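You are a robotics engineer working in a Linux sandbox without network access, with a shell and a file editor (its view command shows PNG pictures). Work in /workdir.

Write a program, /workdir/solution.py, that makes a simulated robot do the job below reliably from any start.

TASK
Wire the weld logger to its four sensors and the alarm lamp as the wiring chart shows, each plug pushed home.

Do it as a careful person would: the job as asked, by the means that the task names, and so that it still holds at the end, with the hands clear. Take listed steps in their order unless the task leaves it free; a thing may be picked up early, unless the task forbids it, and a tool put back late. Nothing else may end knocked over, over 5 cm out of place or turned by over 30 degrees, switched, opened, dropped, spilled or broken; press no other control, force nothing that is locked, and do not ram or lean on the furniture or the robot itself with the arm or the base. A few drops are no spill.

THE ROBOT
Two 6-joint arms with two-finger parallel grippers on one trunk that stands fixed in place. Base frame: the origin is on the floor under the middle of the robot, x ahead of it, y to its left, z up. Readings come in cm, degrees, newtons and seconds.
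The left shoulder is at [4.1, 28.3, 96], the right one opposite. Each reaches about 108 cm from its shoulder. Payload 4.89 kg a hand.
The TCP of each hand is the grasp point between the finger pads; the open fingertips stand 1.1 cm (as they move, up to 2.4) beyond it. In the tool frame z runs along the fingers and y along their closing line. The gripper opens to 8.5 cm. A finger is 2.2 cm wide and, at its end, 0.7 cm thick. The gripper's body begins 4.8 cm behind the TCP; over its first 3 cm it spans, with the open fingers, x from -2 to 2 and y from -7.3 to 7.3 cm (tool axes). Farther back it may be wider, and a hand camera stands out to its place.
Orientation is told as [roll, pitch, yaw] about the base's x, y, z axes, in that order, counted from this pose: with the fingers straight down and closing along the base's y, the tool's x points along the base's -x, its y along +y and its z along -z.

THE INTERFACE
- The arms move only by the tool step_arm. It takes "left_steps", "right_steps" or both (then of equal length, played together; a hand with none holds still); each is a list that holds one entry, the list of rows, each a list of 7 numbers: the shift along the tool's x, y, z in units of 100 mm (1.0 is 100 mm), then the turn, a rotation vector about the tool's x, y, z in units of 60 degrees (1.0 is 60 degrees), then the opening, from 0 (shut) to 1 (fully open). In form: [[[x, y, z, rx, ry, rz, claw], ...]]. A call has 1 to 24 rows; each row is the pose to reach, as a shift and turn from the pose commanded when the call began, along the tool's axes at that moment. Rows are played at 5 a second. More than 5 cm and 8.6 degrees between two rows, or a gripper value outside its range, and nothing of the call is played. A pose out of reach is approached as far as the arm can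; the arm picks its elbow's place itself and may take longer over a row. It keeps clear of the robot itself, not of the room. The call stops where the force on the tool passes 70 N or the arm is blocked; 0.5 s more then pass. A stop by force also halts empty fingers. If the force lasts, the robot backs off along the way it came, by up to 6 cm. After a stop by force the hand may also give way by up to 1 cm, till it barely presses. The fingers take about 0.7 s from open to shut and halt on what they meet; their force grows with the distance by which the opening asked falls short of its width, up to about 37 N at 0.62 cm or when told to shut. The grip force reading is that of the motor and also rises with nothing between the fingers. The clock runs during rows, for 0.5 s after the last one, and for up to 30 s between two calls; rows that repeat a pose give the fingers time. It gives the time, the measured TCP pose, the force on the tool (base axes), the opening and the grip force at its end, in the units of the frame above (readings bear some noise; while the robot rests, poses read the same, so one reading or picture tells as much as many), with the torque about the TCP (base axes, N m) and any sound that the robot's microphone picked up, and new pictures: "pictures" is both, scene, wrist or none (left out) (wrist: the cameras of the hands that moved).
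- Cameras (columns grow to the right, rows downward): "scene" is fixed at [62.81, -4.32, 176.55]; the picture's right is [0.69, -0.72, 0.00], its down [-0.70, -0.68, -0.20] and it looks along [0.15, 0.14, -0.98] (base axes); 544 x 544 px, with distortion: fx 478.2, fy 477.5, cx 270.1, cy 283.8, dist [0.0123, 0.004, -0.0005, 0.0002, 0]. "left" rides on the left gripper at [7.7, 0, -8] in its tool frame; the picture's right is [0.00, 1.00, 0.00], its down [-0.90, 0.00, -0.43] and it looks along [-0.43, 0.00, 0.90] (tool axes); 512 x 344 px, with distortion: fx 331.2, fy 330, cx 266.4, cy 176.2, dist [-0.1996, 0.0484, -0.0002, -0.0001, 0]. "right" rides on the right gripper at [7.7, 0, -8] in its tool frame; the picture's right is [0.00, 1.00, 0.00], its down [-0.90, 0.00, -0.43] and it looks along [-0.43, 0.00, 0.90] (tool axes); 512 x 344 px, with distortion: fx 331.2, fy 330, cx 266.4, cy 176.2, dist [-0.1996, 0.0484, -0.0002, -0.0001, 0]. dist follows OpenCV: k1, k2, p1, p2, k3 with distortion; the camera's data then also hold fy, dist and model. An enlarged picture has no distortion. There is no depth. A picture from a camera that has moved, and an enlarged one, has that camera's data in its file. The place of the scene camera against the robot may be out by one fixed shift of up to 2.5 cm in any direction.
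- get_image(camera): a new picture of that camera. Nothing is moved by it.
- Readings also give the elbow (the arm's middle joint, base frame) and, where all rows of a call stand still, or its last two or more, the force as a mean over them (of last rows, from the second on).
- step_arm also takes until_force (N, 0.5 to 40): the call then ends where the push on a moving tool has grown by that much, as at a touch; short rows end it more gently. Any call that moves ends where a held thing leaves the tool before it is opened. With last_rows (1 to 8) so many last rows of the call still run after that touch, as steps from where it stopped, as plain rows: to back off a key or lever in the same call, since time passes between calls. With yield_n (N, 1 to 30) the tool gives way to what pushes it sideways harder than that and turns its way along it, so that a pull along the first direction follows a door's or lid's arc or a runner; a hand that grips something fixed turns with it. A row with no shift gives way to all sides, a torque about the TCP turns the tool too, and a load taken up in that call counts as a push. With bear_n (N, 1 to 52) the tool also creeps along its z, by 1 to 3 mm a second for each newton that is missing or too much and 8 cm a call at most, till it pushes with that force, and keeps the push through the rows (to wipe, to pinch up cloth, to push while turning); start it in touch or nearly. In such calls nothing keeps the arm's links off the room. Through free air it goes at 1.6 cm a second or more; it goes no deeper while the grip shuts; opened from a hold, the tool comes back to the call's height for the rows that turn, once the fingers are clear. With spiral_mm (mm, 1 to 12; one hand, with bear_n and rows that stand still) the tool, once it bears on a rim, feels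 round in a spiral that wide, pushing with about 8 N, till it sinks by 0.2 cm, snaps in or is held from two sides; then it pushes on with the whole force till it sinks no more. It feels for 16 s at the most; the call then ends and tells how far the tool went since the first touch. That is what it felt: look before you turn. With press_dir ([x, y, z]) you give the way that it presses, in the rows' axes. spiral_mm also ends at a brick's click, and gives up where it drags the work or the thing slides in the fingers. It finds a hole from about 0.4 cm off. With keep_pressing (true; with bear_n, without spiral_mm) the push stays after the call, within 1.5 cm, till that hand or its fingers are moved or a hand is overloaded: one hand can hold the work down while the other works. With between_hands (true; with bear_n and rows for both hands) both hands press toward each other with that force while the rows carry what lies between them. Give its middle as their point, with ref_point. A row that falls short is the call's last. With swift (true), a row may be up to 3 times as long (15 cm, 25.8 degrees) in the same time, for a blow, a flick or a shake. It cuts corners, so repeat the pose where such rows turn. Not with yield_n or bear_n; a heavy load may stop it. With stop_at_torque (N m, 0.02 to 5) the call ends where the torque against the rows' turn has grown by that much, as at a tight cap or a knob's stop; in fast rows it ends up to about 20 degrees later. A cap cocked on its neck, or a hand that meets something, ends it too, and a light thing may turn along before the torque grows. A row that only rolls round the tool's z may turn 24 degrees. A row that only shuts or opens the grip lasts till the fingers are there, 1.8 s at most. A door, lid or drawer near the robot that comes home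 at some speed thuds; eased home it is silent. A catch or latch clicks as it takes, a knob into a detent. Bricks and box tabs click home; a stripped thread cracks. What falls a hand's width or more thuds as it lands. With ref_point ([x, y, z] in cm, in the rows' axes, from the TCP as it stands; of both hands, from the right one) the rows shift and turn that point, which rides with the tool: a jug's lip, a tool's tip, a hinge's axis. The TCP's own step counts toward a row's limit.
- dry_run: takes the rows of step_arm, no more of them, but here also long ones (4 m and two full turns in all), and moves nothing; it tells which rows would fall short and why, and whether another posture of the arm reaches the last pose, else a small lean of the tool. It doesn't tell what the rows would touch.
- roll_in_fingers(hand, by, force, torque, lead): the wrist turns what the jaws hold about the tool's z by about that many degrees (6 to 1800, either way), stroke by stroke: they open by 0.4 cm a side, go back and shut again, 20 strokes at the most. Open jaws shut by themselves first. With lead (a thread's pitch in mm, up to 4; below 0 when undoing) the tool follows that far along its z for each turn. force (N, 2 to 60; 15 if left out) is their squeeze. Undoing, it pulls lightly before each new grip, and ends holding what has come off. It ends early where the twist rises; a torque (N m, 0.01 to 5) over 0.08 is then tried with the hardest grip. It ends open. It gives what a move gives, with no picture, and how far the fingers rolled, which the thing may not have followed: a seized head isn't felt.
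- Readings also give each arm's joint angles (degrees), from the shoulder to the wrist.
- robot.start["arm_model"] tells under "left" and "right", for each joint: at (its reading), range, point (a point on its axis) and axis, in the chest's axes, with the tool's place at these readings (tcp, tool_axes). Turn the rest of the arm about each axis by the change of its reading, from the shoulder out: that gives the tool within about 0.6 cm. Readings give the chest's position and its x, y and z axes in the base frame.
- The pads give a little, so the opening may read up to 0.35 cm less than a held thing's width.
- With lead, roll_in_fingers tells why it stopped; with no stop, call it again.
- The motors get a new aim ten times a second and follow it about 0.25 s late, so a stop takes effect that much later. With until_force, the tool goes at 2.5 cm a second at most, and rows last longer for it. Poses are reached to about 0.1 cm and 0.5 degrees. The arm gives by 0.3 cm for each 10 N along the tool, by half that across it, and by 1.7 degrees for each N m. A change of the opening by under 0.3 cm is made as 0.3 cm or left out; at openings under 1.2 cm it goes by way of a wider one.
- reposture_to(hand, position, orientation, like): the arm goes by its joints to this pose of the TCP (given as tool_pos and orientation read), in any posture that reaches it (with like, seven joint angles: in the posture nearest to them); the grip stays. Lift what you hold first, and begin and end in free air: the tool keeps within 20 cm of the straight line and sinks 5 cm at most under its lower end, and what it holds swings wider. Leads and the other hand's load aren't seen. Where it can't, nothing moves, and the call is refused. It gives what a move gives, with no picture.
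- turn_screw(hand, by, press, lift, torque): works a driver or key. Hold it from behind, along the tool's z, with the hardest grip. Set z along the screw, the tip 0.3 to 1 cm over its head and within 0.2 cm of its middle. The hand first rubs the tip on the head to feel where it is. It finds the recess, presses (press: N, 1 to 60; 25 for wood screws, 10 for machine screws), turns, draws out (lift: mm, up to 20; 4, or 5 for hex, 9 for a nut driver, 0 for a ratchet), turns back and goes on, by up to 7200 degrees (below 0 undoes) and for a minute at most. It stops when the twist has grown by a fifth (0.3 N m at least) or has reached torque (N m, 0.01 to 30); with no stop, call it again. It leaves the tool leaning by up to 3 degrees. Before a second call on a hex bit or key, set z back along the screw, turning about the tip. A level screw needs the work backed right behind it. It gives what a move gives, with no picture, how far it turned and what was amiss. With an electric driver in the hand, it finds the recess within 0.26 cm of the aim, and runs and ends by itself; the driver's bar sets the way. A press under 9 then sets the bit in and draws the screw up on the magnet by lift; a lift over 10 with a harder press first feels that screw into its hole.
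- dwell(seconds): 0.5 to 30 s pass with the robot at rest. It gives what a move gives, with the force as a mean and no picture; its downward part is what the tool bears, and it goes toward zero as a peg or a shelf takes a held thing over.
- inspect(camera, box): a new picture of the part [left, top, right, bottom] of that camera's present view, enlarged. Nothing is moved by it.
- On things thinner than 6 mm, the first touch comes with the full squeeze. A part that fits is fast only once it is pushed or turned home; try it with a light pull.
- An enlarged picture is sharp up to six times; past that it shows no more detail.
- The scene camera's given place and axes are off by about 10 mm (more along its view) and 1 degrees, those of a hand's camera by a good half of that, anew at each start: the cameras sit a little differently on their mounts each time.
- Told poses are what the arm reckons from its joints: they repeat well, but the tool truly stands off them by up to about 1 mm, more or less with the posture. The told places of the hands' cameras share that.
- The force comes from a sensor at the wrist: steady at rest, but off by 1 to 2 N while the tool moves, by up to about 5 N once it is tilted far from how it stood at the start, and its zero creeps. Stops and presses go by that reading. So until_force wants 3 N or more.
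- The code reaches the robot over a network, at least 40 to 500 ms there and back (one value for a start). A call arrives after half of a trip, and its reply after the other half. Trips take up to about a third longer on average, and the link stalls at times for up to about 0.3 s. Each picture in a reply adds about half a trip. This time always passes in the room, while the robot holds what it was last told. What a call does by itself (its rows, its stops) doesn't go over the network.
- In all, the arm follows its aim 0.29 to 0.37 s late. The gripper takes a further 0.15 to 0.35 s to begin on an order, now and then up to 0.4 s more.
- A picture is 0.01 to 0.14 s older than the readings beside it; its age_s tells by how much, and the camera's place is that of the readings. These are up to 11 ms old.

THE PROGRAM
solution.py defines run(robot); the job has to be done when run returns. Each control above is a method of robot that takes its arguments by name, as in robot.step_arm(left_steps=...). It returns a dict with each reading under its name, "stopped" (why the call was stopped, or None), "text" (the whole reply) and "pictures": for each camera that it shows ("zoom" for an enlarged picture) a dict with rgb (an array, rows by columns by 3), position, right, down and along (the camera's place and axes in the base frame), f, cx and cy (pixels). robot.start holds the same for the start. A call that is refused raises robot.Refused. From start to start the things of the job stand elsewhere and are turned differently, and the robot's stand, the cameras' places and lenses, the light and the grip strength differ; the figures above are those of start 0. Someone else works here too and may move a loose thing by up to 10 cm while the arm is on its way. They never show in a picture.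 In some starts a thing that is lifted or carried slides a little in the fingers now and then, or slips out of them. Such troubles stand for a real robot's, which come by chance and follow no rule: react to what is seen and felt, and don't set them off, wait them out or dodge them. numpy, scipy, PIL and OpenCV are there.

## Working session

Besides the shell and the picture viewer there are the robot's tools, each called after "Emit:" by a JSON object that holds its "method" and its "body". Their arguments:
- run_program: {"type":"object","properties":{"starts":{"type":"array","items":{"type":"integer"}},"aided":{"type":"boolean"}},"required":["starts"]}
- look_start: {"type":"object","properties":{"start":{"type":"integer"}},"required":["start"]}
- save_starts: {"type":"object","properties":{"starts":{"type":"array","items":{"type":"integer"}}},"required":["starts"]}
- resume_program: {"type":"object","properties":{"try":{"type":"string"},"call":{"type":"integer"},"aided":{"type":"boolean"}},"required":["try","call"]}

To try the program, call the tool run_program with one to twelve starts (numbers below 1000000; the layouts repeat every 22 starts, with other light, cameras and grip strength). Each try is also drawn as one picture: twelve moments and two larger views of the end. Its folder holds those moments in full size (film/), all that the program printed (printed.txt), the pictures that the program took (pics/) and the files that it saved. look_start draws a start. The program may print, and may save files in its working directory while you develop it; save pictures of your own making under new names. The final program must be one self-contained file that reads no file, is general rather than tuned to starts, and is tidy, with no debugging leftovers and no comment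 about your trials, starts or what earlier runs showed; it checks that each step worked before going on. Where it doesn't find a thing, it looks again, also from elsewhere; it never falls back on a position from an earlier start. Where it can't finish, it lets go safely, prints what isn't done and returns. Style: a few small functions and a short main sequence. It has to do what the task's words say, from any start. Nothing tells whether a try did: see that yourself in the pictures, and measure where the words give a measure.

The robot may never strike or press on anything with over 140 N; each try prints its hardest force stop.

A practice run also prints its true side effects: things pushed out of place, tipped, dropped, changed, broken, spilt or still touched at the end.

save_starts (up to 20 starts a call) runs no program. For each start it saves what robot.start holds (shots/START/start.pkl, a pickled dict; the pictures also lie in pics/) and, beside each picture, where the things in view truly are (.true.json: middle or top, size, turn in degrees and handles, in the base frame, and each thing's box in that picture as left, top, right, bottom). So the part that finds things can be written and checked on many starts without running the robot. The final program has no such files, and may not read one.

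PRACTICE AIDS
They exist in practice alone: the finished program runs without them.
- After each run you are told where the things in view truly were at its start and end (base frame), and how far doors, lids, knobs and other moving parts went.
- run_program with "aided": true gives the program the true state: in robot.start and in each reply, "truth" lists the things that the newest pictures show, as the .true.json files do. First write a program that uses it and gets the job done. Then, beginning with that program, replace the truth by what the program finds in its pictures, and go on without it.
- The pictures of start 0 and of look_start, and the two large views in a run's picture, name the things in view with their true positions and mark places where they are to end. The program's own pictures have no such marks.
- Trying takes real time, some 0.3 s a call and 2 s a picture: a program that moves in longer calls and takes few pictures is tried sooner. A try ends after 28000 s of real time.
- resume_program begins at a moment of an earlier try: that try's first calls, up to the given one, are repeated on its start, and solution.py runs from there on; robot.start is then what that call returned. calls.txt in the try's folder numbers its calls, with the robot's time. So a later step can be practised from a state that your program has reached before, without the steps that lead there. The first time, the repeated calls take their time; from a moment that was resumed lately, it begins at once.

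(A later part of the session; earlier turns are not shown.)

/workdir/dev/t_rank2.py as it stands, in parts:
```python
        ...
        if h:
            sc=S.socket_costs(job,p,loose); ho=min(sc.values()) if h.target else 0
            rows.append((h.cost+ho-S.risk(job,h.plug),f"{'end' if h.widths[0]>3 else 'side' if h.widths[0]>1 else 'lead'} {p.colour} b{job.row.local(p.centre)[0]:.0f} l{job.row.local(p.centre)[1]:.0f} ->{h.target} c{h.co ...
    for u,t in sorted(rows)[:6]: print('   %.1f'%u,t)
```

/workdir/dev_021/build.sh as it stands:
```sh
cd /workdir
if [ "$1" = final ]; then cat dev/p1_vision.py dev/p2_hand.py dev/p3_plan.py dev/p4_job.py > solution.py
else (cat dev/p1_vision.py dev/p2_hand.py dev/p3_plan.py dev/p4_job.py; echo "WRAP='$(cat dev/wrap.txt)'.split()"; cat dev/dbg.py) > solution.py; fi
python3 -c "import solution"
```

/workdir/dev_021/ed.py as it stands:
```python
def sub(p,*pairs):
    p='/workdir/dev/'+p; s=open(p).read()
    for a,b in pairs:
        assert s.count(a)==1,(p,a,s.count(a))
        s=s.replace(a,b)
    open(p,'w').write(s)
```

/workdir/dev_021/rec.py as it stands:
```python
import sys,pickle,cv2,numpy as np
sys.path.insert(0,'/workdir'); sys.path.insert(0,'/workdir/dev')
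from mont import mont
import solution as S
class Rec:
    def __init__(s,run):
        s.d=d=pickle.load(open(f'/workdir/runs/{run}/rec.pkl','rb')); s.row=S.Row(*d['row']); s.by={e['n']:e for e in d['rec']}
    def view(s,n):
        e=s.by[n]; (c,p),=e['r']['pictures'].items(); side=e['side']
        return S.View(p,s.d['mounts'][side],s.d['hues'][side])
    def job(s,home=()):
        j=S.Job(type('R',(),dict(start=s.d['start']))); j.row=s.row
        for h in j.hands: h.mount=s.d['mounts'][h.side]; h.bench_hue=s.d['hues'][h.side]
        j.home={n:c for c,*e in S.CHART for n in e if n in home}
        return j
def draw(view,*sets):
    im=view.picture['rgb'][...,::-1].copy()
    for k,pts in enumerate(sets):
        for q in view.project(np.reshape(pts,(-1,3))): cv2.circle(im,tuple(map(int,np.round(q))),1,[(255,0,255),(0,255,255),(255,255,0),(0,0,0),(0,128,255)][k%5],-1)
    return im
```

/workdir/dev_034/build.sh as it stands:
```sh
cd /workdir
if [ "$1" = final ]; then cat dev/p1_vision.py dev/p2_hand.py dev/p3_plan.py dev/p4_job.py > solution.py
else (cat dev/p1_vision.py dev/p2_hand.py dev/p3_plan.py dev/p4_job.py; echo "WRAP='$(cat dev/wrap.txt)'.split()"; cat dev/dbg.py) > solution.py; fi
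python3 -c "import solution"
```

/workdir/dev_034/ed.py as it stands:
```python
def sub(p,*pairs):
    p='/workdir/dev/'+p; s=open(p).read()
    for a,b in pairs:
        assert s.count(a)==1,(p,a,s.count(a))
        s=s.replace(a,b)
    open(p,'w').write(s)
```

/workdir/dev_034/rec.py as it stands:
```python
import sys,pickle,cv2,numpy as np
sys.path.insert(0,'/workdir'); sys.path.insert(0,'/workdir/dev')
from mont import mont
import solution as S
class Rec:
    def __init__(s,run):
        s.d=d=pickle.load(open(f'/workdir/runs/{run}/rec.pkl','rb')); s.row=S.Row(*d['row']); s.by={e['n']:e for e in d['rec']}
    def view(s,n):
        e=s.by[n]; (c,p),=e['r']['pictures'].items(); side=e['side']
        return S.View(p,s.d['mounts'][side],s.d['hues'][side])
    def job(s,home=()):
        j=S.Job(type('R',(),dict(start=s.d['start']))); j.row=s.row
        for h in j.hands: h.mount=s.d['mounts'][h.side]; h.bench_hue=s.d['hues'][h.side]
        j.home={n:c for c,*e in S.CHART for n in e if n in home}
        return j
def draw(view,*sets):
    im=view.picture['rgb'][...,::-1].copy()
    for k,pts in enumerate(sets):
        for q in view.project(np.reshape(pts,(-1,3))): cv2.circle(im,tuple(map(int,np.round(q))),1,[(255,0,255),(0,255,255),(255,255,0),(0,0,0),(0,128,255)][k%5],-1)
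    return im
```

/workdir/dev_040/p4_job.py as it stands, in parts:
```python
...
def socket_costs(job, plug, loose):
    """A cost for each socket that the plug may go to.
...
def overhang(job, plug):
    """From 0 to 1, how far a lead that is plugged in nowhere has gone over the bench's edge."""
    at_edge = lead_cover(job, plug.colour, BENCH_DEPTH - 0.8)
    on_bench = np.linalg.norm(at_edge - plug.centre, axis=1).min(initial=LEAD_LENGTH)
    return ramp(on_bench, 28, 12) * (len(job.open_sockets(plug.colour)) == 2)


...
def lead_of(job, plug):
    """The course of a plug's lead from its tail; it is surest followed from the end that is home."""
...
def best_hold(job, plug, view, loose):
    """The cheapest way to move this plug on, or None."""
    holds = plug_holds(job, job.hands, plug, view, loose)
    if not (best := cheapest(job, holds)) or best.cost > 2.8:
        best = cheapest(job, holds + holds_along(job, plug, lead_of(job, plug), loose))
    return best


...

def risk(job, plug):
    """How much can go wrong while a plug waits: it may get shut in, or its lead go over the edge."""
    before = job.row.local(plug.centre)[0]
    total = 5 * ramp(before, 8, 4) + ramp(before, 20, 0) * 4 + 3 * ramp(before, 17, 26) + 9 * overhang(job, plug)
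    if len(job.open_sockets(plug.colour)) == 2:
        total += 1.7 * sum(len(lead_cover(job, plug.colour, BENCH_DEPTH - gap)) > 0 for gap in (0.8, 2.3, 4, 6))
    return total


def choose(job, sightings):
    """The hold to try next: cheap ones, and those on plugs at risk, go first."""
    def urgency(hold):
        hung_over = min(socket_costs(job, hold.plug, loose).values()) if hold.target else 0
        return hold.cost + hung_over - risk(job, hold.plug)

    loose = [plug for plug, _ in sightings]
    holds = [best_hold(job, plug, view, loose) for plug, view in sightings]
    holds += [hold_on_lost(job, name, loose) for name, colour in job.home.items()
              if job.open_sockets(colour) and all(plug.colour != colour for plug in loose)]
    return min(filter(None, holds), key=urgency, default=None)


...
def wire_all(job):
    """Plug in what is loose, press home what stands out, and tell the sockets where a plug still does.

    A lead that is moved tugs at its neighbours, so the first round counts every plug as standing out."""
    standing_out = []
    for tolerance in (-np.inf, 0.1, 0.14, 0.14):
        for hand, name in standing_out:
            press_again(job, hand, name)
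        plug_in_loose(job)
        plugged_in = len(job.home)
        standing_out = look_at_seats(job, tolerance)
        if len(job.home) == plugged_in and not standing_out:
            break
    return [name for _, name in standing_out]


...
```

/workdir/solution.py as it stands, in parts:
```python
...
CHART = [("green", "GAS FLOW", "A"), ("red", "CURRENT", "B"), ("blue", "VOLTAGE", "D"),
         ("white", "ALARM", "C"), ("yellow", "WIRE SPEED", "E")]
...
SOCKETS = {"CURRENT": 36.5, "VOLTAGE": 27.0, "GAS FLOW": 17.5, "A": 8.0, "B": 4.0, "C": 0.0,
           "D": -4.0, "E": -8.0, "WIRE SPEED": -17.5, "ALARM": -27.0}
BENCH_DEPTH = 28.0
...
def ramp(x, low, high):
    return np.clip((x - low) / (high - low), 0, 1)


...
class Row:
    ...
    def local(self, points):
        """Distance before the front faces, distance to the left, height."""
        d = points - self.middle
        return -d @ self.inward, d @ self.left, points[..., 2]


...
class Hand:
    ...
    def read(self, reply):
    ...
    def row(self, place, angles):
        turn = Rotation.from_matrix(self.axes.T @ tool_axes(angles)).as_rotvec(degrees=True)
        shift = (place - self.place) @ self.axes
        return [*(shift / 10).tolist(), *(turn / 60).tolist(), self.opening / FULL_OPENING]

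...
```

```bash
cd /workdir/dev && cp ../solution.py ../v/sol_old_dbg.py && python3 - <<'E'
from ed import sub
s=open('p4_job.py').read()
a=s.index('def risk(job, plug):'); b=s.index('    holds = [best_hold(job, plug, view, loose)')
new='''def free_leads(job, loose):
    """For each lead that is plugged in nowhere: its gap to the bench's edge, and how far left it runs."""
    leads = {}
    for colour, _, _ in CHART:
        courses = [(plug.centre, *lead_of(job, plug)) for plug in loose
                   if plug.colour == colour and colour not in job.home.values()]
        if courses:
            before, left, _ = job.row.local(np.vstack(courses))
            leads[colour] = BENCH_DEPTH - before.max(), left
    return leads


def risk(job, plug, leads):
    """How much can go wrong while a plug waits: it may get shut in, or its lead go over the edge."""
    before = job.row.local(plug.centre)[0]
    total = 5 * ramp(before, 8, 4) + 4 * ramp(before, 20, 0) + 3 * ramp(before, 17, 26)
    if plug.colour in leads:
        total += 7 * ramp(leads[plug.colour][0], 7, 0) + 9 * overhang(job, plug)
    return total


def sweep_cost(hold, leads):
    """A lead swings toward the edge as it is plugged in, and may push a free one that lies there over it."""
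    exposed = {colour: ramp(gap, 13, 4) for colour, (gap, left) in leads.items()
               if colour == hold.plug.colour or abs(left - SOCKETS[hold.target]).min() < 25}
    return 7 * (max(exposed.values(), default=0) - exposed.get(hold.plug.colour, 0))


def choose(job, sightings):
    """The hold to try next: cheap ones, and those on plugs at risk, go first."""
    def urgency(hold):
        harm = min(socket_costs(job, hold.plug, loose).values()) + sweep_cost(hold, leads) if hold.target else 0
        return hold.cost + harm - risk(job, hold.plug, leads)

    loose = [plug for plug, _ in sightings]
    leads = free_leads(job, loose)
'''
open('p4_job.py','w').write(s[:a]+new+s[b:])
sub('t_rank2.py',("    rows=[]\n","    rows=[]; leads=S.free_leads(job,loose)\n"),("if h.target else 0\n","if h.target else 0; sw=S.sweep_cost(h,leads) if h.target else 0\n"),("h.cost+ho-S.risk(job,h.plug)","h.cost+ho+sw-S.risk(job,h.plug,leads)"),("risk{S.risk(job,p):.1f}","sweep{sw:.1f} risk{S.risk(job,p,leads):.1f}"),("[:6]","[:4]"))
E
cd .. && sh dev/build.sh && cd dev && python3 t_rank2.py 028_start125:54 028_start133:63 031_start143:104 039_start225:117 027_start115:126 031_start137:85 039_start243:50 039_start243:20 028_start136:54 032_start153:152 027_start113:97
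```

```text
028_start125 [53, 54] ['WIRE SPEED']
   -2.2 side white b8 l-7 ->ALARM c0.3 hung0.0 sweep0.0 risk2.5 free1
   -1.8 side blue b15 l12 ->VOLTAGE c0.1 hung0.6 sweep0.0 risk2.5 free1
   -1.7 side blue b19 l11 ->VOLTAGE c0.0 hung0.6 sweep0.0 risk2.3 free1
   -1.6 side white b12 l-7 ->ALARM c0.0 hung0.0 sweep0.0 risk1.6 free1
028_start133 [62, 63] []
   -2.0 side yellow b20 l-7 ->WIRE SPEED c0.0 hung3.5 sweep0.0 risk5.5 free1
   -1.6 side yellow b16 l-8 ->WIRE SPEED c0.0 hung3.5 sweep0.0 risk5.1 free1
   -1.3 side red b14 l3 ->CURRENT c0.0 hung0.0 sweep0.0 risk1.3 free1
   -0.7 lead green b1 l8 ->None c8.0 hung0.0 sweep0.0 risk8.7 free1
031_start143 [103, 104] ['GAS FLOW', 'A', 'CURRENT', 'VOLTAGE', 'ALARM']
   -0.7 side yellow b19 l-15 ->WIRE SPEED c1.2 hung1.0 sweep0.0 risk2.9 free1
   2.9 lead yellow b16 l-15 ->None c5.8 hung0.0 sweep0.0 risk2.9 free1
   5.3 side white b14 l-11 ->C c0.2 hung0.0 sweep6.2 risk1.2 free0
   6.3 side blue b14 l14 ->D c1.0 hung0.2 sweep6.2 risk1.2 free0
039_start225 [116, 117] ['CURRENT', 'ALARM', 'C', 'WIRE SPEED', 'E']
   2.4 side red b20 l16 ->B c0.5 hung0.0 sweep3.0 risk1.0 free0
   2.4 end blue b19 l8 ->None c3.2 hung0.0 sweep0.0 risk0.8 free1
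   2.6 end blue b17 l8 ->None c3.2 hung0.0 sweep0.0 risk0.6 free1
   4.6 side green b6 l19 ->GAS FLOW c2.5 hung4.4 sweep3.0 risk5.3 free1
027_start115 [125, 126] ['CURRENT', 'ALARM', 'C', 'WIRE SPEED', 'E']
   2.3 side red b20 l16 ->B c0.5 hung0.0 sweep2.7 risk1.0 free0
   2.4 end blue b19 l8 ->None c3.2 hung0.0 sweep0.0 risk0.8 free1
   2.6 end blue b17 l8 ->None c3.2 hung0.0 sweep0.0 risk0.6 free1
   4.4 side green b10 l17 ->A c0.0 hung3.6 sweep2.7 risk1.9 free1
031_start137 [84, 85] ['CURRENT', 'ALARM', 'E']
   -0.7 end green b6 l19 ->None c4.5 hung0.0 sweep0.0 risk5.2 free1
   -0.6 side yellow b17 l2 ->WIRE SPEED c0.0 hung0.0 sweep0.0 risk0.6 free0
   1.6 side red b20 l16 ->B c0.1 hung0.0 sweep2.6 risk1.1 free0
   4.4 side green b10 l17 ->A c0.2 hung3.7 sweep2.6 risk2.1 free1
039_start243 [53, 54] []
   -1.2 side red b14 l3 ->CURRENT c0.0 hung0.0 sweep0.1 risk1.3 free1
   -1.2 side yellow b20 l-7 ->WIRE SPEED c0.0 hung4.1 sweep0.0 risk5.3 free1
   -0.8 side yellow b16 l-8 ->WIRE SPEED c0.0 hung4.1 sweep0.0 risk4.9 free1
   -0.7 lead green b1 l8 ->None c8.1 hung0.0 sweep0.0 risk8.8 free1
039_start243 [25, 26] []
   -5.0 end green b4 l11 ->None c3.3 hung0.0 sweep0.0 risk8.3 free1
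   -4.7 end white b4 l-15 ->None c3.5 hung0.0 sweep0.0 risk8.3 free1
   -1.2 side red b14 l3 ->CURRENT c0.0 hung0.0 sweep0.1 risk1.3 free1
   -0.6 side red b18 l4 ->CURRENT c0.0 hung0.0 sweep0.1 risk0.7 free1
028_start136 [53, 54] ['CURRENT']
   -1.1 side yellow b22 l-16 ->WIRE SPEED c0.0 hung1.1 sweep0.0 risk2.2 free1
   -0.8 side yellow b17 l-14 ->WIRE SPEED c0.0 hung0.5 sweep0.0 risk1.3 free1
   1.6 end green b8 l18 ->None c4.0 hung0.0 sweep0.0 risk2.3 free1
   1.7 side blue b10 l5 ->VOLTAGE c2.2 hung0.8 sweep0.8 risk2.1 free1
032_start153 [151, 152] ['GAS FLOW', 'A', 'CURRENT', 'B', 'VOLTAGE', 'WIRE SPEED', 'E']
   -0.0 side white b9 l-20 ->ALARM c0.6 hung1.6 sweep0.0 risk2.2 free1
   0.4 side blue b15 l19 ->D c1.4 hung0.0 sweep0.0 risk1.0 free0
   3.1 end white b11 l-18 ->None c4.8 hung0.0 sweep0.0 risk1.8 free1
027_start113 [96, 97] ['CURRENT', 'WIRE SPEED']
   0.5 side blue b14 l7 ->VOLTAGE c1.1 hung0.3 sweep0.3 risk1.2 free1
   0.6 side yellow b21 l1 ->E c0.0 hung1.8 sweep0.3 risk1.4 free0
   0.7 side blue b11 l5 ->VOLTAGE c2.0 hung0.3 sweep0.3 risk1.8 free1
   0.8 side red b23 l20 ->B c0.0 hung2.6 sweep0.3 risk2.0 free0
```

```bash
cd /workdir/dev && python3 - <<'E'
from ed import sub
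sub('p4_job.py',("ramp(gap, 13, 4)","ramp(gap, 14, 5)"))
E
cd /workdir && python3 - <<'E'
from PIL import Image, ImageDraw
import glob
fs=sorted(glob.glob('runs/041_start256/pics/*zoom.png'))[-40:]
print([f[-12:-9] for f in fs])
pick=[fs[k] for k in (1,11,21,31,0,10,20,30)]
W=Image.new('RGB',(400*4,300*2))
for i,n in enumerate(pick):
    im=Image.open(n).convert('RGB').resize((400,300)); ImageDraw.Draw(im).text((5,5),n[-12:],fill='red'); W.paste(im,(400*(i%4),300*(i//4)))
W.save('v/a256.png')
E
```

```text
['277', '278', '280', '281', '284', '285', '286', '287', '289', '290', '378', '379', '381', '382', '385', '386', '387', '388', '390', '391', '410', '411', '413', '414', '417', '418', '419', '420', '423', '424', '434', '435', '437', '438', '441', '442', '443', '444', '446', '447']
```

View /workdir/v/a256.png

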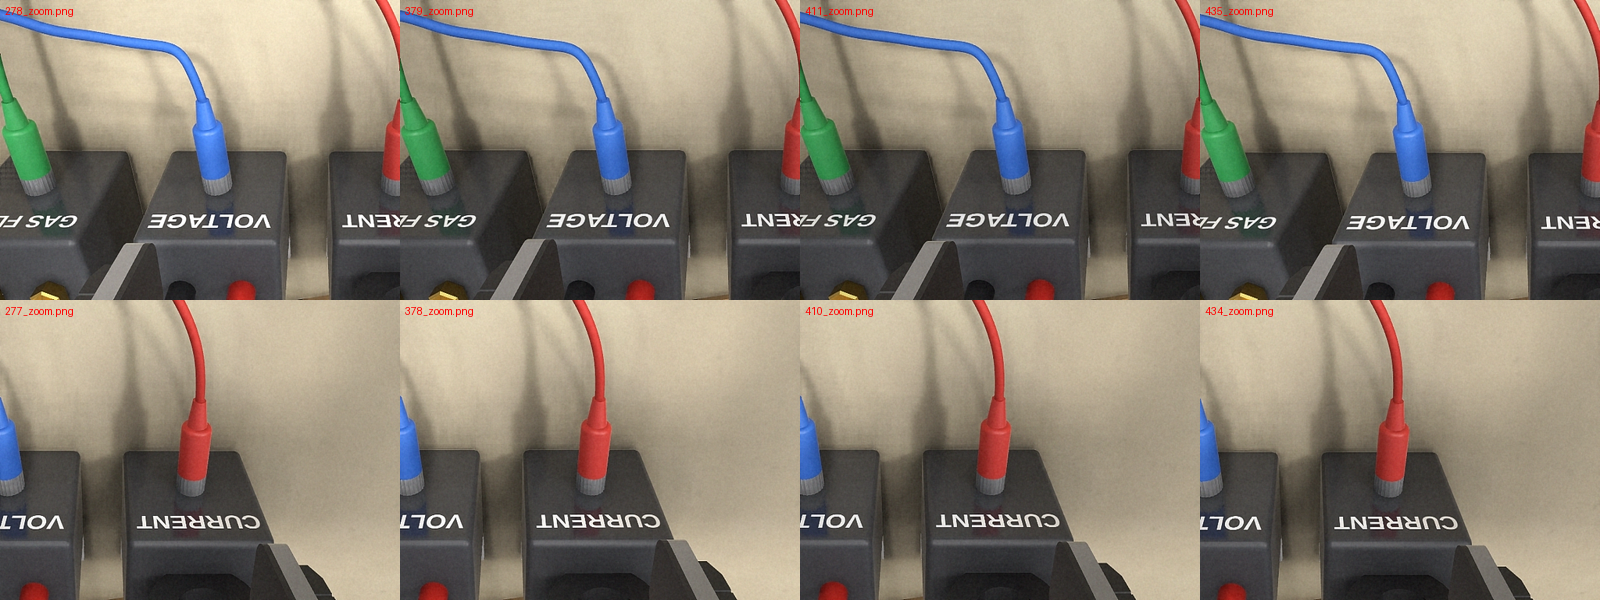

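```bash
cd /workdir/dev && python3 - <<'E'
from ed import sub
sub('p4_job.py',("(-np.inf, 0.1, 0.14, 0.14)","(-np.inf, 0.1, 0.14, 0.2)"))
E
cd .. && sh dev/build.sh
```

```text
(no output)
```

Emit:
{"method": "run_program", "body": {"starts": [265,287,309,269,291,279,275,268,273,274,277,283]}}

```text
start 265: the program ran to its end; ended at 1068 s after 425 calls; force stops 0; side effects: none; picture: runs/042_start265/film.png
truly, at the start (base frame, cm): red lead middle [72.9, 20.2, 74.3]; red plug middle [68.5, 4.1, 74.7], turned 95.0 degrees; red plug middle [72.5, 3.6, 74.7], turned 117.0 degrees; blue lead middle [73.6, 33.7, 74.4]; blue plug middle [68.4, 17.9, 74.7], turned 125.0 degrees; blue plug middle [72.3, 17.1, 74.7], turned 164.0 degrees; green lead middle [82.9, 28.3, 74.3]; green plug middle [78.8, 13.2, 74.7], turned -12.0 degrees; green plug middle [82.4, 11.5, 74.7], turned -14.0 degrees; yellow lead middle [64.9, -23.1, 74.3]; yellow plug middle [65.7, -6.5, 74.7], turned 0.0 degrees; yellow plug middle [69.7, -7.2, 74.7], turned 55.0 degrees; white lead middle [74.7, -29.2, 74.3]; white plug middle [78.8, -13.2, 74.7], turned 14.0 degrees; white plug middle [82.5, -14.6, 74.7], turned -6.0 degrees
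truly, at the end (base frame, cm): red lead middle [71.3, 20.5, 75.8]; red plug middle [84.2, 4.5, 77.6], turned 92.0 degrees; red plug middle [84.2, 37.0, 77.6], turned -121.0 degrees; blue lead middle [71.9, 11.9, 76.0]; blue plug middle [84.2, 27.5, 77.6], turned -92.0 degrees; blue plug middle [84.2, -3.5, 77.6], turned -94.0 degrees; green lead middle [68.2, 11.2, 75.3]; green plug middle [84.2, 8.5, 77.6], turned 137.0 degrees; green plug middle [84.2, 18.0, 77.6], turned 94.0 degrees; yellow lead middle [70.9, -9.1, 75.7]; yellow plug middle [84.2, -17.0, 77.6], turned 69.0 degrees; yellow plug middle [84.2, -7.5, 77.6], turned -89.0 degrees; white lead middle [71.3, -12.8, 75.5]; white plug middle [84.2, -26.5, 77.6], turned -90.0 degrees; white plug middle [84.2, 0.5, 77.6], turned -88.0 degrees
home 10 calls 425

start 287: the program ran to its end; ended at 1002 s after 403 calls; force stops 0; side effects: none; picture: runs/042_start287/film.png
truly, at the start (base frame, cm): red lead middle [72.9, 20.2, 74.3]; red plug middle [68.5, 4.1, 74.7], turned 95.0 degrees; red plug middle [72.5, 3.6, 74.7], turned 117.0 degrees; blue lead middle [73.6, 33.7, 74.4]; blue plug middle [68.4, 17.9, 74.7], turned 125.0 degrees; blue plug middle [72.3, 17.1, 74.7], turned 164.0 degrees; green lead middle [82.9, 28.3, 74.3]; green plug middle [78.8, 13.2, 74.7], turned -12.0 degrees; green plug middle [82.4, 11.5, 74.7], turned -14.0 degrees; yellow lead middle [64.9, -23.1, 74.3]; yellow plug middle [65.7, -6.5, 74.7], turned 0.0 degrees; yellow plug middle [69.7, -7.2, 74.7], turned 55.0 degrees; white lead middle [74.7, -29.2, 74.3]; white plug middle [78.8, -13.2, 74.7], turned 14.0 degrees; white plug middle [82.5, -14.6, 74.7], turned -6.0 degrees
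truly, at the end (base frame, cm): red lead middle [70.7, 20.5, 75.7]; red plug middle [84.2, 4.5, 77.6], turned -93.0 degrees; red plug middle [84.2, 37.0, 77.6], turned 132.0 degrees; blue lead middle [71.8, 11.9, 75.6]; blue plug middle [84.2, 27.5, 77.6], turned 95.0 degrees; blue plug middle [84.2, -3.5, 77.6], turned -98.0 degrees; green lead middle [69.8, 10.8, 75.4]; green plug middle [84.2, 18.0, 77.6], turned -92.0 degrees; green plug middle [84.2, 8.5, 77.6], turned -91.0 degrees; yellow lead middle [68.5, -12.3, 75.6]; yellow plug middle [84.2, -17.0, 77.6], turned 80.0 degrees; yellow plug middle [84.2, -7.5, 77.6], turned 88.0 degrees; white lead middle [71.0, -13.2, 75.8]; white plug middle [84.2, -26.5, 77.6], turned -80.0 degrees; white plug middle [84.2, 0.5, 77.6], turned -90.0 degrees
home 10 calls 403

start 309: the program ran to its end; ended at 1194 s after 444 calls; force stops 0; side effects: none; picture: runs/042_start309/film.png
truly, at the start (base frame, cm): red lead middle [72.9, 20.2, 74.3]; red plug middle [68.5, 4.1, 74.7], turned 95.0 degrees; red plug middle [72.5, 3.6, 74.7], turned 117.0 degrees; blue lead middle [73.6, 33.7, 74.4]; blue plug middle [68.4, 17.9, 74.7], turned 125.0 degrees; blue plug middle [72.3, 17.1, 74.7], turned 164.0 degrees; green lead middle [82.9, 28.3, 74.3]; green plug middle [78.8, 13.2, 74.7], turned -12.0 degrees; green plug middle [82.4, 11.5, 74.7], turned -14.0 degrees; yellow lead middle [64.9, -23.1, 74.3]; yellow plug middle [65.7, -6.5, 74.7], turned 0.0 degrees; yellow plug middle [69.7, -7.2, 74.7], turned 55.0 degrees; white lead middle [74.7, -29.2, 74.3]; white plug middle [78.8, -13.2, 74.7], turned 14.0 degrees; white plug middle [82.5, -14.6, 74.7], turned -6.0 degrees
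truly, at the end (base frame, cm): red lead middle [71.4, 20.4, 75.9]; red plug middle [84.2, 4.5, 77.6], turned -92.0 degrees; red plug middle [84.2, 37.0, 77.6], turned 100.0 degrees; blue lead middle [71.6, 11.8, 75.4]; blue plug middle [84.2, 27.5, 77.6], turned -93.0 degrees; blue plug middle [84.2, -3.5, 77.6], turned -101.0 degrees; green lead middle [75.1, 23.2, 76.7]; green plug middle [84.2, 18.0, 77.6], turned -90.0 degrees; green plug middle [84.2, 8.5, 77.6], turned -91.0 degrees; yellow lead middle [68.8, -14.6, 75.6]; yellow plug middle [84.2, -17.0, 77.6], turned 126.0 degrees; yellow plug middle [84.2, -7.5, 77.6], turned 90.0 degrees; white lead middle [70.9, -12.9, 75.9]; white plug middle [84.2, -26.5, 77.6], turned 98.0 degrees; white plug middle [84.2, 0.5, 77.6], turned -87.0 degrees
home 10 calls 444

start 269: the program ran to its end; ended at 1069 s after 397 calls; force stops 0; side effects: none; picture: runs/042_start269/film.png
truly, at the start (base frame, cm): red lead middle [69.4, 32.8, 74.4]; red plug middle [61.9, 17.8, 74.7], turned 145.0 degrees; red plug middle [65.0, 17.2, 74.7], turned 163.0 degrees; blue lead middle [71.4, 25.0, 74.4]; blue plug middle [67.5, 9.2, 74.7], turned 166.0 degrees; blue plug middle [71.1, 8.2, 74.7], turned 173.0 degrees; green lead middle [84.3, 36.3, 74.3]; green plug middle [80.1, 22.0, 74.7], turned -24.0 degrees; green plug middle [83.3, 19.6, 74.7], turned -10.0 degrees; yellow lead middle [65.1, -16.7, 74.3]; yellow plug middle [64.2, -0.2, 74.7], turned 6.0 degrees; yellow plug middle [68.3, -0.4, 74.7], turned 60.0 degrees; white lead middle [79.9, -28.1, 74.3]; white plug middle [75.2, -12.9, 74.7], turned 46.0 degrees; white plug middle [78.9, -11.3, 74.7], turned 30.0 degrees
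truly, at the end (base frame, cm): red lead middle [71.9, 20.4, 75.5]; red plug middle [84.2, 37.0, 77.6], turned 95.0 degrees; red plug middle [84.2, 4.5, 77.6], turned -94.0 degrees; blue lead middle [73.8, 12.6, 75.5]; blue plug middle [84.2, 27.5, 77.6], turned -129.0 degrees; blue plug middle [84.2, -3.5, 77.6], turned 91.0 degrees; green lead middle [77.2, 21.8, 75.8]; green plug middle [84.2, 8.5, 77.6], turned -92.0 degrees; green plug middle [84.2, 18.0, 77.6], turned -93.0 degrees; yellow lead middle [73.9, -4.6, 75.7]; yellow plug middle [84.2, -7.5, 77.6], turned -82.0 degrees; yellow plug middle [84.2, -17.0, 77.6], turned -11.0 degrees; white lead middle [69.6, -12.3, 75.2]; white plug middle [84.2, 0.5, 77.6], turned -89.0 degrees; white plug middle [84.2, -26.5, 77.6], turned -89.0 degrees
home 10 calls 397

start 291: the program ran to its end; ended at 890 s after 357 calls; force stops 0; side effects: none; picture: runs/042_start291/film.png
truly, at the start (base frame, cm): red lead middle [69.4, 32.8, 74.4]; red plug middle [61.9, 17.8, 74.7], turned 145.0 degrees; red plug middle [65.0, 17.2, 74.7], turned 163.0 degrees; blue lead middle [71.4, 25.0, 74.4]; blue plug middle [67.5, 9.2, 74.7], turned 166.0 degrees; blue plug middle [71.1, 8.2, 74.7], turned 173.0 degrees; green lead middle [84.3, 36.3, 74.3]; green plug middle [80.1, 22.0, 74.7], turned -24.0 degrees; green plug middle [83.3, 19.6, 74.7], turned -10.0 degrees; yellow lead middle [65.1, -16.7, 74.3]; yellow plug middle [64.2, -0.2, 74.7], turned 6.0 degrees; yellow plug middle [68.3, -0.4, 74.7], turned 60.0 degrees; white lead middle [79.9, -28.1, 74.3]; white plug middle [75.2, -12.9, 74.7], turned 46.0 degrees; white plug middle [78.9, -11.3, 74.7], turned 30.0 degrees
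truly, at the end (base frame, cm): red lead middle [72.6, 21.4, 76.0]; red plug middle [84.2, 37.0, 77.6], turned 89.0 degrees; red plug middle [84.2, 4.5, 77.6], turned 97.0 degrees; blue lead middle [71.6, 12.5, 75.4]; blue plug middle [84.2, 27.5, 77.6], turned -95.0 degrees; blue plug middle [84.2, -3.5, 77.6], turned 98.0 degrees; green lead middle [75.0, 19.3, 75.4]; green plug middle [84.2, 18.0, 77.6], turned -90.0 degrees; green plug middle [84.2, 8.5, 77.6], turned 90.0 degrees; yellow lead middle [77.0, -3.3, 77.1]; yellow plug middle [84.2, -7.5, 77.6], turned -83.0 degrees; yellow plug middle [84.2, -17.0, 77.7], turned -142.0 degrees; white lead middle [69.4, -12.1, 75.5]; white plug middle [84.2, 0.5, 77.6], turned 81.0 degrees; white plug middle [84.2, -26.5, 77.6], turned -91.0 degrees
home 10 calls 357

start 279: the program ran to its end; ended at 892 s after 335 calls; force stops 0; side effects: none; picture: runs/042_start279/film.png
truly, at the start (base frame, cm): red lead middle [78.6, 5.4, 74.4]; red plug middle [74.4, -10.4, 74.7], turned 32.0 degrees; red plug middle [78.3, -10.7, 74.7], turned 152.0 degrees; blue lead middle [67.1, 13.1, 74.3]; blue plug middle [67.2, -3.5, 74.7], turned 20.0 degrees; blue plug middle [71.2, -3.0, 74.7], turned 44.0 degrees; green lead middle [81.4, 12.5, 74.4]; green plug middle [79.9, -2.6, 74.7], turned 35.0 degrees; green plug middle [83.6, -4.0, 74.7], turned -9.0 degrees; yellow lead middle [70.2, -32.5, 74.3]; yellow plug middle [63.3, -17.4, 74.7], turned 28.0 degrees; yellow plug middle [67.1, -16.2, 74.7], turned 82.0 degrees; white lead middle [78.8, -37.7, 74.3]; white plug middle [74.1, -21.7, 74.7], turned 44.0 degrees; white plug middle [78.0, -21.1, 74.7], turned 25.0 degrees
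truly, at the end (base frame, cm): red lead middle [76.5, 7.9, 75.9]; red plug middle [84.2, -10.5, 77.6], turned -92.0 degrees; red plug middle [84.2, 22.0, 77.6], turned -103.0 degrees; blue lead middle [69.9, -2.5, 75.4]; blue plug middle [84.2, -18.5, 77.5], turned -168.0 degrees; blue plug middle [84.2, 12.5, 77.6], turned 125.0 degrees; green lead middle [70.0, -3.9, 75.2]; green plug middle [84.2, 3.0, 77.6], turned -91.0 degrees; green plug middle [84.2, -6.5, 77.6], turned -92.0 degrees; yellow lead middle [69.9, -31.3, 75.3]; yellow plug middle [84.2, -32.0, 77.6], turned 12.0 degrees; yellow plug middle [84.2, -22.5, 77.6], turned 79.0 degrees; white lead middle [75.9, -31.9, 75.5]; white plug middle [84.2, -14.5, 77.6], turned -88.0 degrees; white plug middle [84.2, -41.5, 77.6], turned 44.0 degrees
home 10 calls 335

start 275: the program ran to its end; ended at 859 s after 335 calls; force stops 0; side effects: none; picture: runs/042_start275/film.png
truly, at the start (base frame, cm): red lead middle [63.8, 21.8, 73.0]; red plug middle [65.9, 5.5, 74.8], turned -160.0 degrees; red plug middle [70.2, 6.9, 74.7], turned -161.0 degrees; blue lead middle [61.2, 9.6, 70.2]; blue plug middle [67.5, -3.5, 74.8], turned 26.0 degrees; blue plug middle [70.8, -1.2, 74.9], turned 172.0 degrees; green lead middle [81.3, 5.0, 74.3]; green plug middle [77.5, -11.2, 74.7], turned 33.0 degrees; green plug middle [81.5, -11.6, 74.7], turned 9.0 degrees; yellow lead middle [71.9, -46.2, 74.3]; yellow plug middle [72.2, -29.6, 74.7], turned 2.0 degrees; yellow plug middle [76.1, -30.2, 74.7], turned 57.0 degrees; white lead middle [80.2, -37.9, 74.3]; white plug middle [81.1, -21.3, 74.7], turned 25.0 degrees; white plug middle [85.1, -22.0, 74.7], turned 6.0 degrees
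truly, at the end (base frame, cm): red lead middle [77.9, 5.9, 76.4]; red plug middle [89.2, 22.0, 77.6], turned -63.0 degrees; red plug middle [89.2, -10.5, 77.6], turned -91.0 degrees; blue lead middle [78.6, -2.5, 76.0]; blue plug middle [89.2, 12.5, 77.6], turned 89.0 degrees; blue plug middle [89.2, -18.5, 77.6], turned -90.0 degrees; green lead middle [74.7, 1.3, 75.1]; green plug middle [89.2, 3.0, 77.6], turned -130.0 degrees; green plug middle [89.2, -6.5, 77.5], turned 177.0 degrees; yellow lead middle [73.1, -29.0, 75.3]; yellow plug middle [89.2, -22.5, 77.6], turned -86.0 degrees; yellow plug middle [89.2, -32.0, 77.6], turned -66.0 degrees; white lead middle [74.3, -28.1, 75.4]; white plug middle [89.2, -14.5, 77.6], turned 60.0 degrees; white plug middle [89.2, -41.5, 77.6], turned -88.0 degrees
home 10 calls 335

start 268: the program ran to its end; ended at 914 s after 345 calls; force stops 0; side effects: none; picture: runs/042_start268/film.png
truly, at the start (base frame, cm): red lead middle [69.1, 19.7, 74.3]; red plug middle [66.8, 3.3, 74.7], turned 80.0 degrees; red plug middle [70.8, 3.2, 74.7], turned 162.0 degrees; blue lead middle [83.6, 8.2, 74.4]; blue plug middle [77.4, -6.3, 74.7], turned -1.0 degrees; blue plug middle [81.2, -8.9, 74.7], turned -16.0 degrees; green lead middle [86.0, 18.6, 74.4]; green plug middle [83.4, 2.0, 74.7], turned 175.0 degrees; green plug middle [89.7, 2.4, 74.7], turned 169.0 degrees; yellow lead middle [78.1, -44.2, 74.5]; yellow plug middle [69.3, -30.2, 74.7], turned -144.0 degrees; yellow plug middle [74.3, -28.4, 74.7], turned -162.0 degrees; white lead middle [85.4, -36.7, 74.3]; white plug middle [79.2, -21.5, 74.7], turned -163.0 degrees; white plug middle [83.3, -20.1, 74.7], turned 30.0 degrees
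truly, at the end (base frame, cm): red lead middle [77.3, 5.7, 75.7]; red plug middle [89.2, 22.0, 77.5], turned 131.0 degrees; red plug middle [89.2, -10.5, 77.5], turned 94.0 degrees; blue lead middle [84.8, 1.0, 77.6]; blue plug middle [89.2, 12.5, 77.6], turned 96.0 degrees; blue plug middle [89.2, -18.5, 77.6], turned -90.0 degrees; green lead middle [73.8, -0.1, 75.2]; green plug middle [89.2, 3.0, 77.6], turned -101.0 degrees; green plug middle [89.2, -6.5, 77.6], turned 145.0 degrees; yellow lead middle [74.0, -29.6, 75.5]; yellow plug middle [89.2, -32.0, 77.6], turned 93.0 degrees; yellow plug middle [89.2, -22.5, 77.6], turned -94.0 degrees; white lead middle [83.7, -30.3, 76.2]; white plug middle [89.2, -14.5, 77.5], turned -84.0 degrees; white plug middle [89.2, -41.5, 77.6], turned 70.0 degrees
home 10 calls 345

start 273: the program ran to its end; ended at 865 s after 306 calls; force stops 0; side effects: none; picture: runs/042_start273/film.png
truly, at the start (base frame, cm): red lead middle [67.0, 25.7, 74.4]; red plug middle [61.4, 9.9, 74.8], turned 176.0 degrees; red plug middle [65.8, 9.3, 74.8], turned 176.0 degrees; blue lead middle [69.7, 13.7, 74.4]; blue plug middle [76.3, -1.5, 74.7], turned -149.0 degrees; blue plug middle [79.7, 0.5, 74.7], turned -150.0 degrees; green lead middle [70.4, 15.0, 74.5]; green plug middle [66.7, -0.9, 74.7], turned 58.0 degrees; green plug middle [70.1, 1.1, 74.7], turned 48.0 degrees; yellow lead middle [63.2, -26.0, 74.3]; yellow plug middle [63.6, -9.4, 74.7], turned 12.0 degrees; yellow plug middle [67.6, -9.9, 74.7], turned 152.0 degrees; white lead middle [70.3, -29.2, 74.3]; white plug middle [74.3, -13.0, 74.7], turned -11.0 degrees; white plug middle [78.0, -14.5, 74.7], turned -14.0 degrees
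truly, at the end (base frame, cm): red lead middle [73.0, 15.8, 75.8]; red plug middle [84.2, 32.0, 77.6], turned -97.0 degrees; red plug middle [84.2, -0.5, 77.6], turned -92.0 degrees; blue lead middle [75.2, 10.0, 75.5]; blue plug middle [84.2, 22.5, 77.6], turned 93.0 degrees; blue plug middle [84.2, -8.5, 77.6], turned 91.0 degrees; green lead middle [73.6, 17.6, 75.5]; green plug middle [84.2, 3.5, 77.6], turned -108.0 degrees; green plug middle [84.2, 13.0, 77.6], turned 113.0 degrees; yellow lead middle [70.1, -20.9, 75.3]; yellow plug middle [84.2, -22.0, 77.6], turned 39.0 degrees; yellow plug middle [84.2, -12.5, 77.6], turned 88.0 degrees; white lead middle [69.4, -18.6, 75.5]; white plug middle [84.2, -4.5, 77.6], turned 55.0 degrees; white plug middle [84.2, -31.5, 77.6], turned -83.0 degrees
home 10 calls 306

start 274: the program ran to its end; ended at 1188 s after 413 calls; force stops 0; side effects: none; picture: runs/042_start274/film.png
truly, at the start (base frame, cm): red lead middle [67.4, 20.0, 74.3]; red plug middle [64.5, 5.3, 74.7], turned -6.0 degrees; red plug middle [68.0, 3.3, 74.7], turned 133.0 degrees; blue lead middle [72.1, 31.7, 74.4]; blue plug middle [70.0, 14.4, 74.7], turned 4.0 degrees; blue plug middle [72.6, 16.3, 74.7], turned 169.0 degrees; green lead middle [73.3, 21.3, 74.8]; green plug middle [75.0, 7.4, 74.7], turned 170.0 degrees; green plug middle [78.5, 4.4, 74.7], turned 16.0 degrees; yellow lead middle [59.6, -21.8, 74.1]; yellow plug middle [61.2, -5.3, 74.7], turned -13.0 degrees; yellow plug middle [65.1, -6.2, 74.7], turned -13.0 degrees; white lead middle [82.3, -21.3, 74.3]; white plug middle [76.4, -6.7, 74.7], turned 59.0 degrees; white plug middle [79.8, -4.7, 74.7], turned 38.0 degrees
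truly, at the end (base frame, cm): red lead middle [73.4, 19.2, 75.9]; red plug middle [84.2, 37.0, 77.6], turned -134.0 degrees; red plug middle [84.2, 4.5, 77.6], turned 159.0 degrees; blue lead middle [72.1, 13.3, 76.1]; blue plug middle [84.2, 27.5, 77.6], turned -95.0 degrees; blue plug middle [84.2, -3.5, 77.6], turned -96.0 degrees; green lead middle [68.7, 15.5, 75.7]; green plug middle [84.2, 8.5, 77.6], turned 57.0 degrees; green plug middle [84.2, 18.0, 77.5], turned 75.0 degrees; yellow lead middle [68.6, -12.6, 75.3]; yellow plug middle [84.2, -17.0, 77.6], turned -89.0 degrees; yellow plug middle [84.2, -7.5, 77.6], turned -76.0 degrees; white lead middle [71.5, -13.4, 75.6]; white plug middle [84.2, -26.5, 77.6], turned 82.0 degrees; white plug middle [84.2, 0.5, 77.6], turned 57.0 degrees
home 10 calls 413

start 277: the program ran to its end; ended at 835 s after 321 calls; force stops 0; side effects: none; picture: runs/042_start277/film.png
truly, at the start (base frame, cm): red lead middle [63.3, 18.9, 74.4]; red plug middle [70.1, 4.2, 74.7], turned -163.0 degrees; red plug middle [73.5, 6.3, 74.7], turned -155.0 degrees; blue lead middle [65.0, 30.1, 74.3]; blue plug middle [64.5, 13.5, 74.7], turned 25.0 degrees; blue plug middle [68.5, 13.9, 74.7], turned 156.0 degrees; green lead middle [83.3, 33.2, 74.3]; green plug middle [78.5, 18.3, 74.7], turned -17.0 degrees; green plug middle [82.0, 16.4, 74.7], turned -18.0 degrees; yellow lead middle [73.6, -7.8, 74.3]; yellow plug middle [78.8, 7.2, 74.7], turned -7.0 degrees; yellow plug middle [82.7, 6.3, 74.7], turned 9.0 degrees; white lead middle [78.6, -23.6, 74.3]; white plug middle [76.7, -7.1, 74.7], turned 151.0 degrees; white plug middle [80.7, -7.1, 74.7], turned 20.0 degrees
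truly, at the end (base frame, cm): red lead middle [70.3, 19.8, 75.9]; red plug middle [84.2, 4.5, 77.6], turned -91.0 degrees; red plug middle [84.2, 37.0, 77.6], turned 146.0 degrees; blue lead middle [71.7, 12.2, 75.9]; blue plug middle [84.2, 27.5, 77.6], turned 92.0 degrees; blue plug middle [84.2, -3.5, 77.6], turned 92.0 degrees; green lead middle [71.2, 19.1, 75.2]; green plug middle [84.2, 18.0, 77.5], turned 100.0 degrees; green plug middle [84.2, 8.5, 77.6], turned 94.0 degrees; yellow lead middle [69.2, -14.8, 75.5]; yellow plug middle [84.2, -17.0, 77.6], turned -74.0 degrees; yellow plug middle [84.2, -7.5, 77.6], turned -87.0 degrees; white lead middle [71.8, -14.3, 75.4]; white plug middle [84.2, 0.5, 77.6], turned -74.0 degrees; white plug middle [84.2, -26.5, 77.6], turned 87.0 degrees
home 10 calls 321

start 283: the program ran to its end; ended at 938 s after 371 calls; force stops 0; side effects: none; picture: runs/042_start283/film.png
truly, at the start (base frame, cm): red lead middle [80.8, 17.0, 74.3]; red plug middle [74.8, 1.5, 74.7], turned 96.0 degrees; red plug middle [78.7, 0.5, 74.7], turned 96.0 degrees; blue lead middle [68.8, 16.9, 74.3]; blue plug middle [66.6, 0.4, 74.7], turned 13.0 degrees; blue plug middle [70.6, 0.4, 74.7], turned 37.0 degrees; green lead middle [80.6, 32.6, 74.4]; green plug middle [79.9, 16.6, 74.7], turned 38.0 degrees; green plug middle [83.9, 16.0, 74.7], turned 8.0 degrees; yellow lead middle [58.2, -32.3, 73.0]; yellow plug middle [64.2, -17.1, 74.7], turned -33.0 degrees; yellow plug middle [67.7, -19.2, 74.7], turned -32.0 degrees; white lead middle [81.8, -36.7, 74.3]; white plug middle [79.5, -21.0, 74.7], turned 43.0 degrees; white plug middle [83.3, -19.9, 74.7], turned 24.0 degrees
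truly, at the end (base frame, cm): red lead middle [78.5, 16.2, 76.2]; red plug middle [84.2, -0.5, 77.6], turned 90.0 degrees; red plug middle [84.2, 32.0, 77.6], turned 97.0 degrees; blue lead middle [71.8, 7.8, 75.6]; blue plug middle [84.2, 22.5, 77.6], turned -121.0 degrees; blue plug middle [84.2, -8.5, 77.6], turned 100.0 degrees; green lead middle [71.5, 14.6, 75.3]; green plug middle [84.2, 13.0, 77.6], turned -91.0 degrees; green plug middle [84.2, 3.5, 77.6], turned -92.0 degrees; yellow lead middle [69.2, -19.4, 76.0]; yellow plug middle [84.2, -12.5, 77.6], turned -90.0 degrees; yellow plug middle [84.2, -22.0, 77.6], turned -90.0 degrees; white lead middle [71.2, -18.1, 75.4]; white plug middle [84.2, -31.5, 77.6], turned 89.0 degrees; white plug middle [84.2, -4.5, 77.6], turned 72.0 degrees
home 10 calls 371
```

```bash
cd /workdir && python3 dev/sum.py $(ls runs | grep ^042) | grep -v "SEATS\|^$" | sed 's/ snap$//; s/ c[0-9.]*//; s/ to *\[.*//; s/side //' | cut -c1-90 | awk '/=====/{printf "\n%s: ",$2;next}{printf "%s | ",$0}' ; echo; cd dev && python3 t_sweep.py 042 && python3 - <<'E'
import pickle
R=pickle.load(open('/workdir/v/sweep_042.pkl','rb'))
for r in R:
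    if r[4][0]<r[3][0]-1.4: print(r[0],r[1],r[2],'gap %.1f@%.0f -> %.1f@%.0f'%(*r[3],*r[4]),r[5],'own %.1f@%.0f'%r[6])
E
```

```text
042_start265: 28 end l g82,12 | 42 end l w83,-15 | 57 l r72,4 >CURR | 72 lead14 l g85,9 sc0.40 | 85 l g73,8 >GAS  | 100 r y66,-7 >WIRE | 115 r w79,-13 s-0.1 >ALAR | 130 r y75,-7 >E | 145 l g74,17 s-0.1 >A fit(0.1,-0.1,r-6,.65) | 160 end l b68,18 MISS[6.44, 3.52, 6.36, 6.36] | 172 l w73,-12 >C sc0.37 snap [182 step_arm pop, thud] | 199 r y77,-2 s-1.8 >E [204 carry F] | 217 lead6 l y78,-2 sc0.28 | 231 r y71,-4 s-1.2 >E fit(-0.0,0.8,r10,.66) | 246 end l b68,19 | 259 l b77,23 >VOLT | 274 end l r70,15 | 287 l b72,20 >D | 303 l r68,20 >B | 
042_start268: 28 l r67,3 >CURR | 43 end l g90,2 | 56 r y70,-30 >WIRE | 71 r w83,-20 >ALAR | 87 end r b81,-10 sc0.59 | 104 l b80,-10 >VOLT | 119 r w79,-22 s-0.1 >C | 135 r y79,-26 >E | 151 r b75,-2 >D | 166 l g83,2 >GAS  | 182 r g71,-0 >A | 200 r r71,5 s-1.8 >B fit(0.5,1.4,r18,.67) | 
042_start269: 28 end l g83,20 | 41 l r62,18 ln7. >CURR | 57 r y64,-0 >E | 72 r w79,-12 s-0.1 >ALAR fit(0.6,-0.4,r0,.53) | 88 r y81,-1 >WIRE | 103 end l g80,19 | 116 end l g76,17 | 129 r w75,-18 >C | 145 end l b67,9 | 160 l b67,2 >VOLT | 176 l b73,4 >D fit(0.1,2.0,r5,.47) fit(-0.2,1.2,r-13,.57) [187 plug_in F] fit(1.0,-0.6,r-2 | 198 l r62,20 >B | 215 l b66,-1 >D | 231 l g76,12 ln-13. >GAS  | 247 l g74,15 s-1.8 >A [252 carry LOST] | 261 end l g75,15 | 274 l g72,18 >A fit(-0.2,-0.1,r-6,.69) | 
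042_start273: 28 l r61,10 >CURR | 43 r y64,-10 >WIRE | 58 r w78,-15 >ALAR | 74 l g70,1 s-1.2 >GAS  | 90 l b75,1 >VOLT | 106 r b78,2 >D | 121 l g67,7 >A | 136 l r66,13 >B | 153 r y74,-11 s-0.1 >E | 169 end l w74,-14 sc0.57 | 184 l w70,-12 >C | 
042_start274: 28 r y61,-5 >WIRE | 44 l r65,5 >CURR | 60 end l w80,-5 | 75 end l g78,4 | 90 l g76,6 >GAS  [95 carry LOST] | 103 l g72,4 >GAS  | 119 end l w76,-2 | 133 r w74,-4 >ALAR | 148 r y76,-9 >E | 164 l w67,-6 >C NOTSEEN | 170 end l b72,15 | 183 l b70,13 >VOLT | 199 l r68,4 >B | 219 l w67,-6 s-1.2 >C | 238 lead27 l g86,18 sc0.00 | 251 end l b74,12 | 264 l g77,10 >A | 279 l b70,10 >D [284 carry LOST] | 291 l b70,9 >D | 
042_start275: 28 l b67,-3 s-0.1 >VOLT | 43 l r66,5 >CURR | 58 r y76,-30 >WIRE | 73 r w85,-22 >ALAR | 88 r y67,-22 >E | 104 r g81,-12 >A | 120 r w80,-31 >C | 137 l g77,-12 >GAS  | 156 r b76,-0 >D | 171 end l r77,-5 MISS[6.45, 5.59, 6.48, 6.48] | 183 end r r78,-5 | 198 r r78,-5 >B | 213 r r74,-8 >B fit(0.0,-0.1,r-8,.64) | 
042_start277: 29 l r74,6 >CURR | 44 end l y83,6 | 57 end l g82,16 | 70 l b65,14 >VOLT | 86 r y79,7 s-1.2 >WIRE fit(0.2,0.1,r5,.66) | 101 r w81,-7 ln-7. >ALAR | 117 l w77,-6 >C | 134 r y72,6 >E | 150 l r69,3 >B | 166 l b69,14 >D | 182 l g75,20 >A | 199 l g77,5 ln13. s-1.5 >GAS  sc0.57 | 
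042_start279: 28 end l g84,-4 | 42 r y63,-18 >WIRE | 57 r w78,-21 >ALAR | 72 l b71,-3 >VOLT | 88 l r78,-11 >CURR | 103 end l g79,2 | 117 r r74,-5 s-0.1 >B | 133 l g69,1 >GAS  | 150 r g70,-5 >A | 167 r b66,-3 >D | 183 end l y72,-20 | 197 r w74,-21 >C | 213 r y68,-19 >E | 
042_start283: 28 r y64,-17 >E | 43 end l g84,16 | 56 end r w83,-20 | 69 end l g80,16 | 82 r w79,-21 ln-7. s0.2 >ALAR | 98 l b67,0 >VOLT | 114 l r79,1 s-1.2 >CURR | 129 r w74,-17 >C | 145 lead7 l y85,7 sc0.37 | 160 r y77,5 s-1.8 >WIRE | 176 r b70,6 s-0.1 >D | 191 end l r76,8 | 204 l r69,4 s-0.1 >B | 220 end l g73,10 | 233 l g75,11 s-1.8 >GAS  sc0.52 | 248 l g62,12 >A | 
042_start287: 28 end l g82,12 | 42 l r73,4 >CURR | 57 end l g85,8 sc0.38 NOTSEEN | 62 end l g85,8 sc0.43 NOTSEEN | 68 end l w83,-14 | 82 r y66,-7 >WIRE | 97 r w79,-12 >ALAR | 112 l b68,18 ln7. >VOLT | 127 r y74,-7 >E | 145 lead21 l g85,8 sc0.55 | 161 end l g75,20 | 177 l g69,16 ln7. s0.2 >GAS  fit(0.1,-0.1,r-8,.66) | 195 l b73,14 >D | 214 lead6 l g84,2 sc0.56 | 230 l g76,5 >A fit(0.2,-0.1,r-5,.65) | 248 l r70,20 >B | 267 lead8 r w75,-9 sc0.00 | 281 l w63,-9 >C | 
042_start291: 28 end l g83,20 | 41 l r62,18 ln7. >CURR | 57 r y64,-0 >E | 72 r w79,-11 s-0.1 >ALAR | 88 r y81,-1 >WIRE | 103 l g80,20 ln13. s-1.5 >GAS  [112 plug_in F] fit(0.1,-0.7,r2,.44) NOTIN | 120 l g84,18 >GAS  sc0.58 fit(0.2,-0.5,r-13,.44) NOTIN | 135 l g77,16 >GAS  fit(-0.1,-0.1,r-6,.64) | 150 r w75,-18 >C MISS[3.17, 3.17, 3.17, 3.17] | 159 l r67,17 >B | 175 lead6 l b69,6 sc0.59 | 188 l b63,9 >VOLT | 204 l g72,2 >A | 219 l b70,9 >D | 235 r w75,-17 s-1.2 >C | 
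042_start309: 28 end l g82,12 | 42 end l w82,-14 | 57 l r72,4 >CURR | 72 r y66,-6 >WIRE | 87 r w79,-13 s-0.1 >ALAR | 102 l b68,18 >VOLT | 117 r y74,-7 >E | 132 l b72,19 >D | 151 end l g79,10 sc0.55 | 164 end l g75,15 sc0.54 | 177 lead7 r w73,-12 sc0.35 | 190 r w76,-16 s-1.8 >C | 206 l r70,15 s-0.1 >B | 222 end l g72,24 sc0.46 | 235 l g76,20 >GAS  sc0.54 fit(-0.2,-0.4,r-18,.57) [243 plug_in F] fit(0.2,-0.3,r-13,.61) [ | 261 l g75,15 >GAS  sc0.56 fit(-0.3,-0.2,r-17,.64) | 276 end l g69,14 [280 take LOST] MISS[6.43, 3.55, 6.43, 6.43] | 287 l g70,15 >A MISS[3.17, 1.76, 3.07, 3.07] | 298 end l g70,15 MISS[6.43, 3.52, 6.48, 6.48] | 309 lead4 l g70,15 | 322 l g76,11 >A | 
042_start275 56 white gap 9.3@-13 -> 3.8@-7 ('side', 'yellow', 76.1, -30.3, 'WIRE SPEED') own 5.3@-40
042_start291 157 blue gap 9.8@8 -> 3.8@33 ('side', 'red', 66.8, 17.0, 'B') own 5.3@42
```

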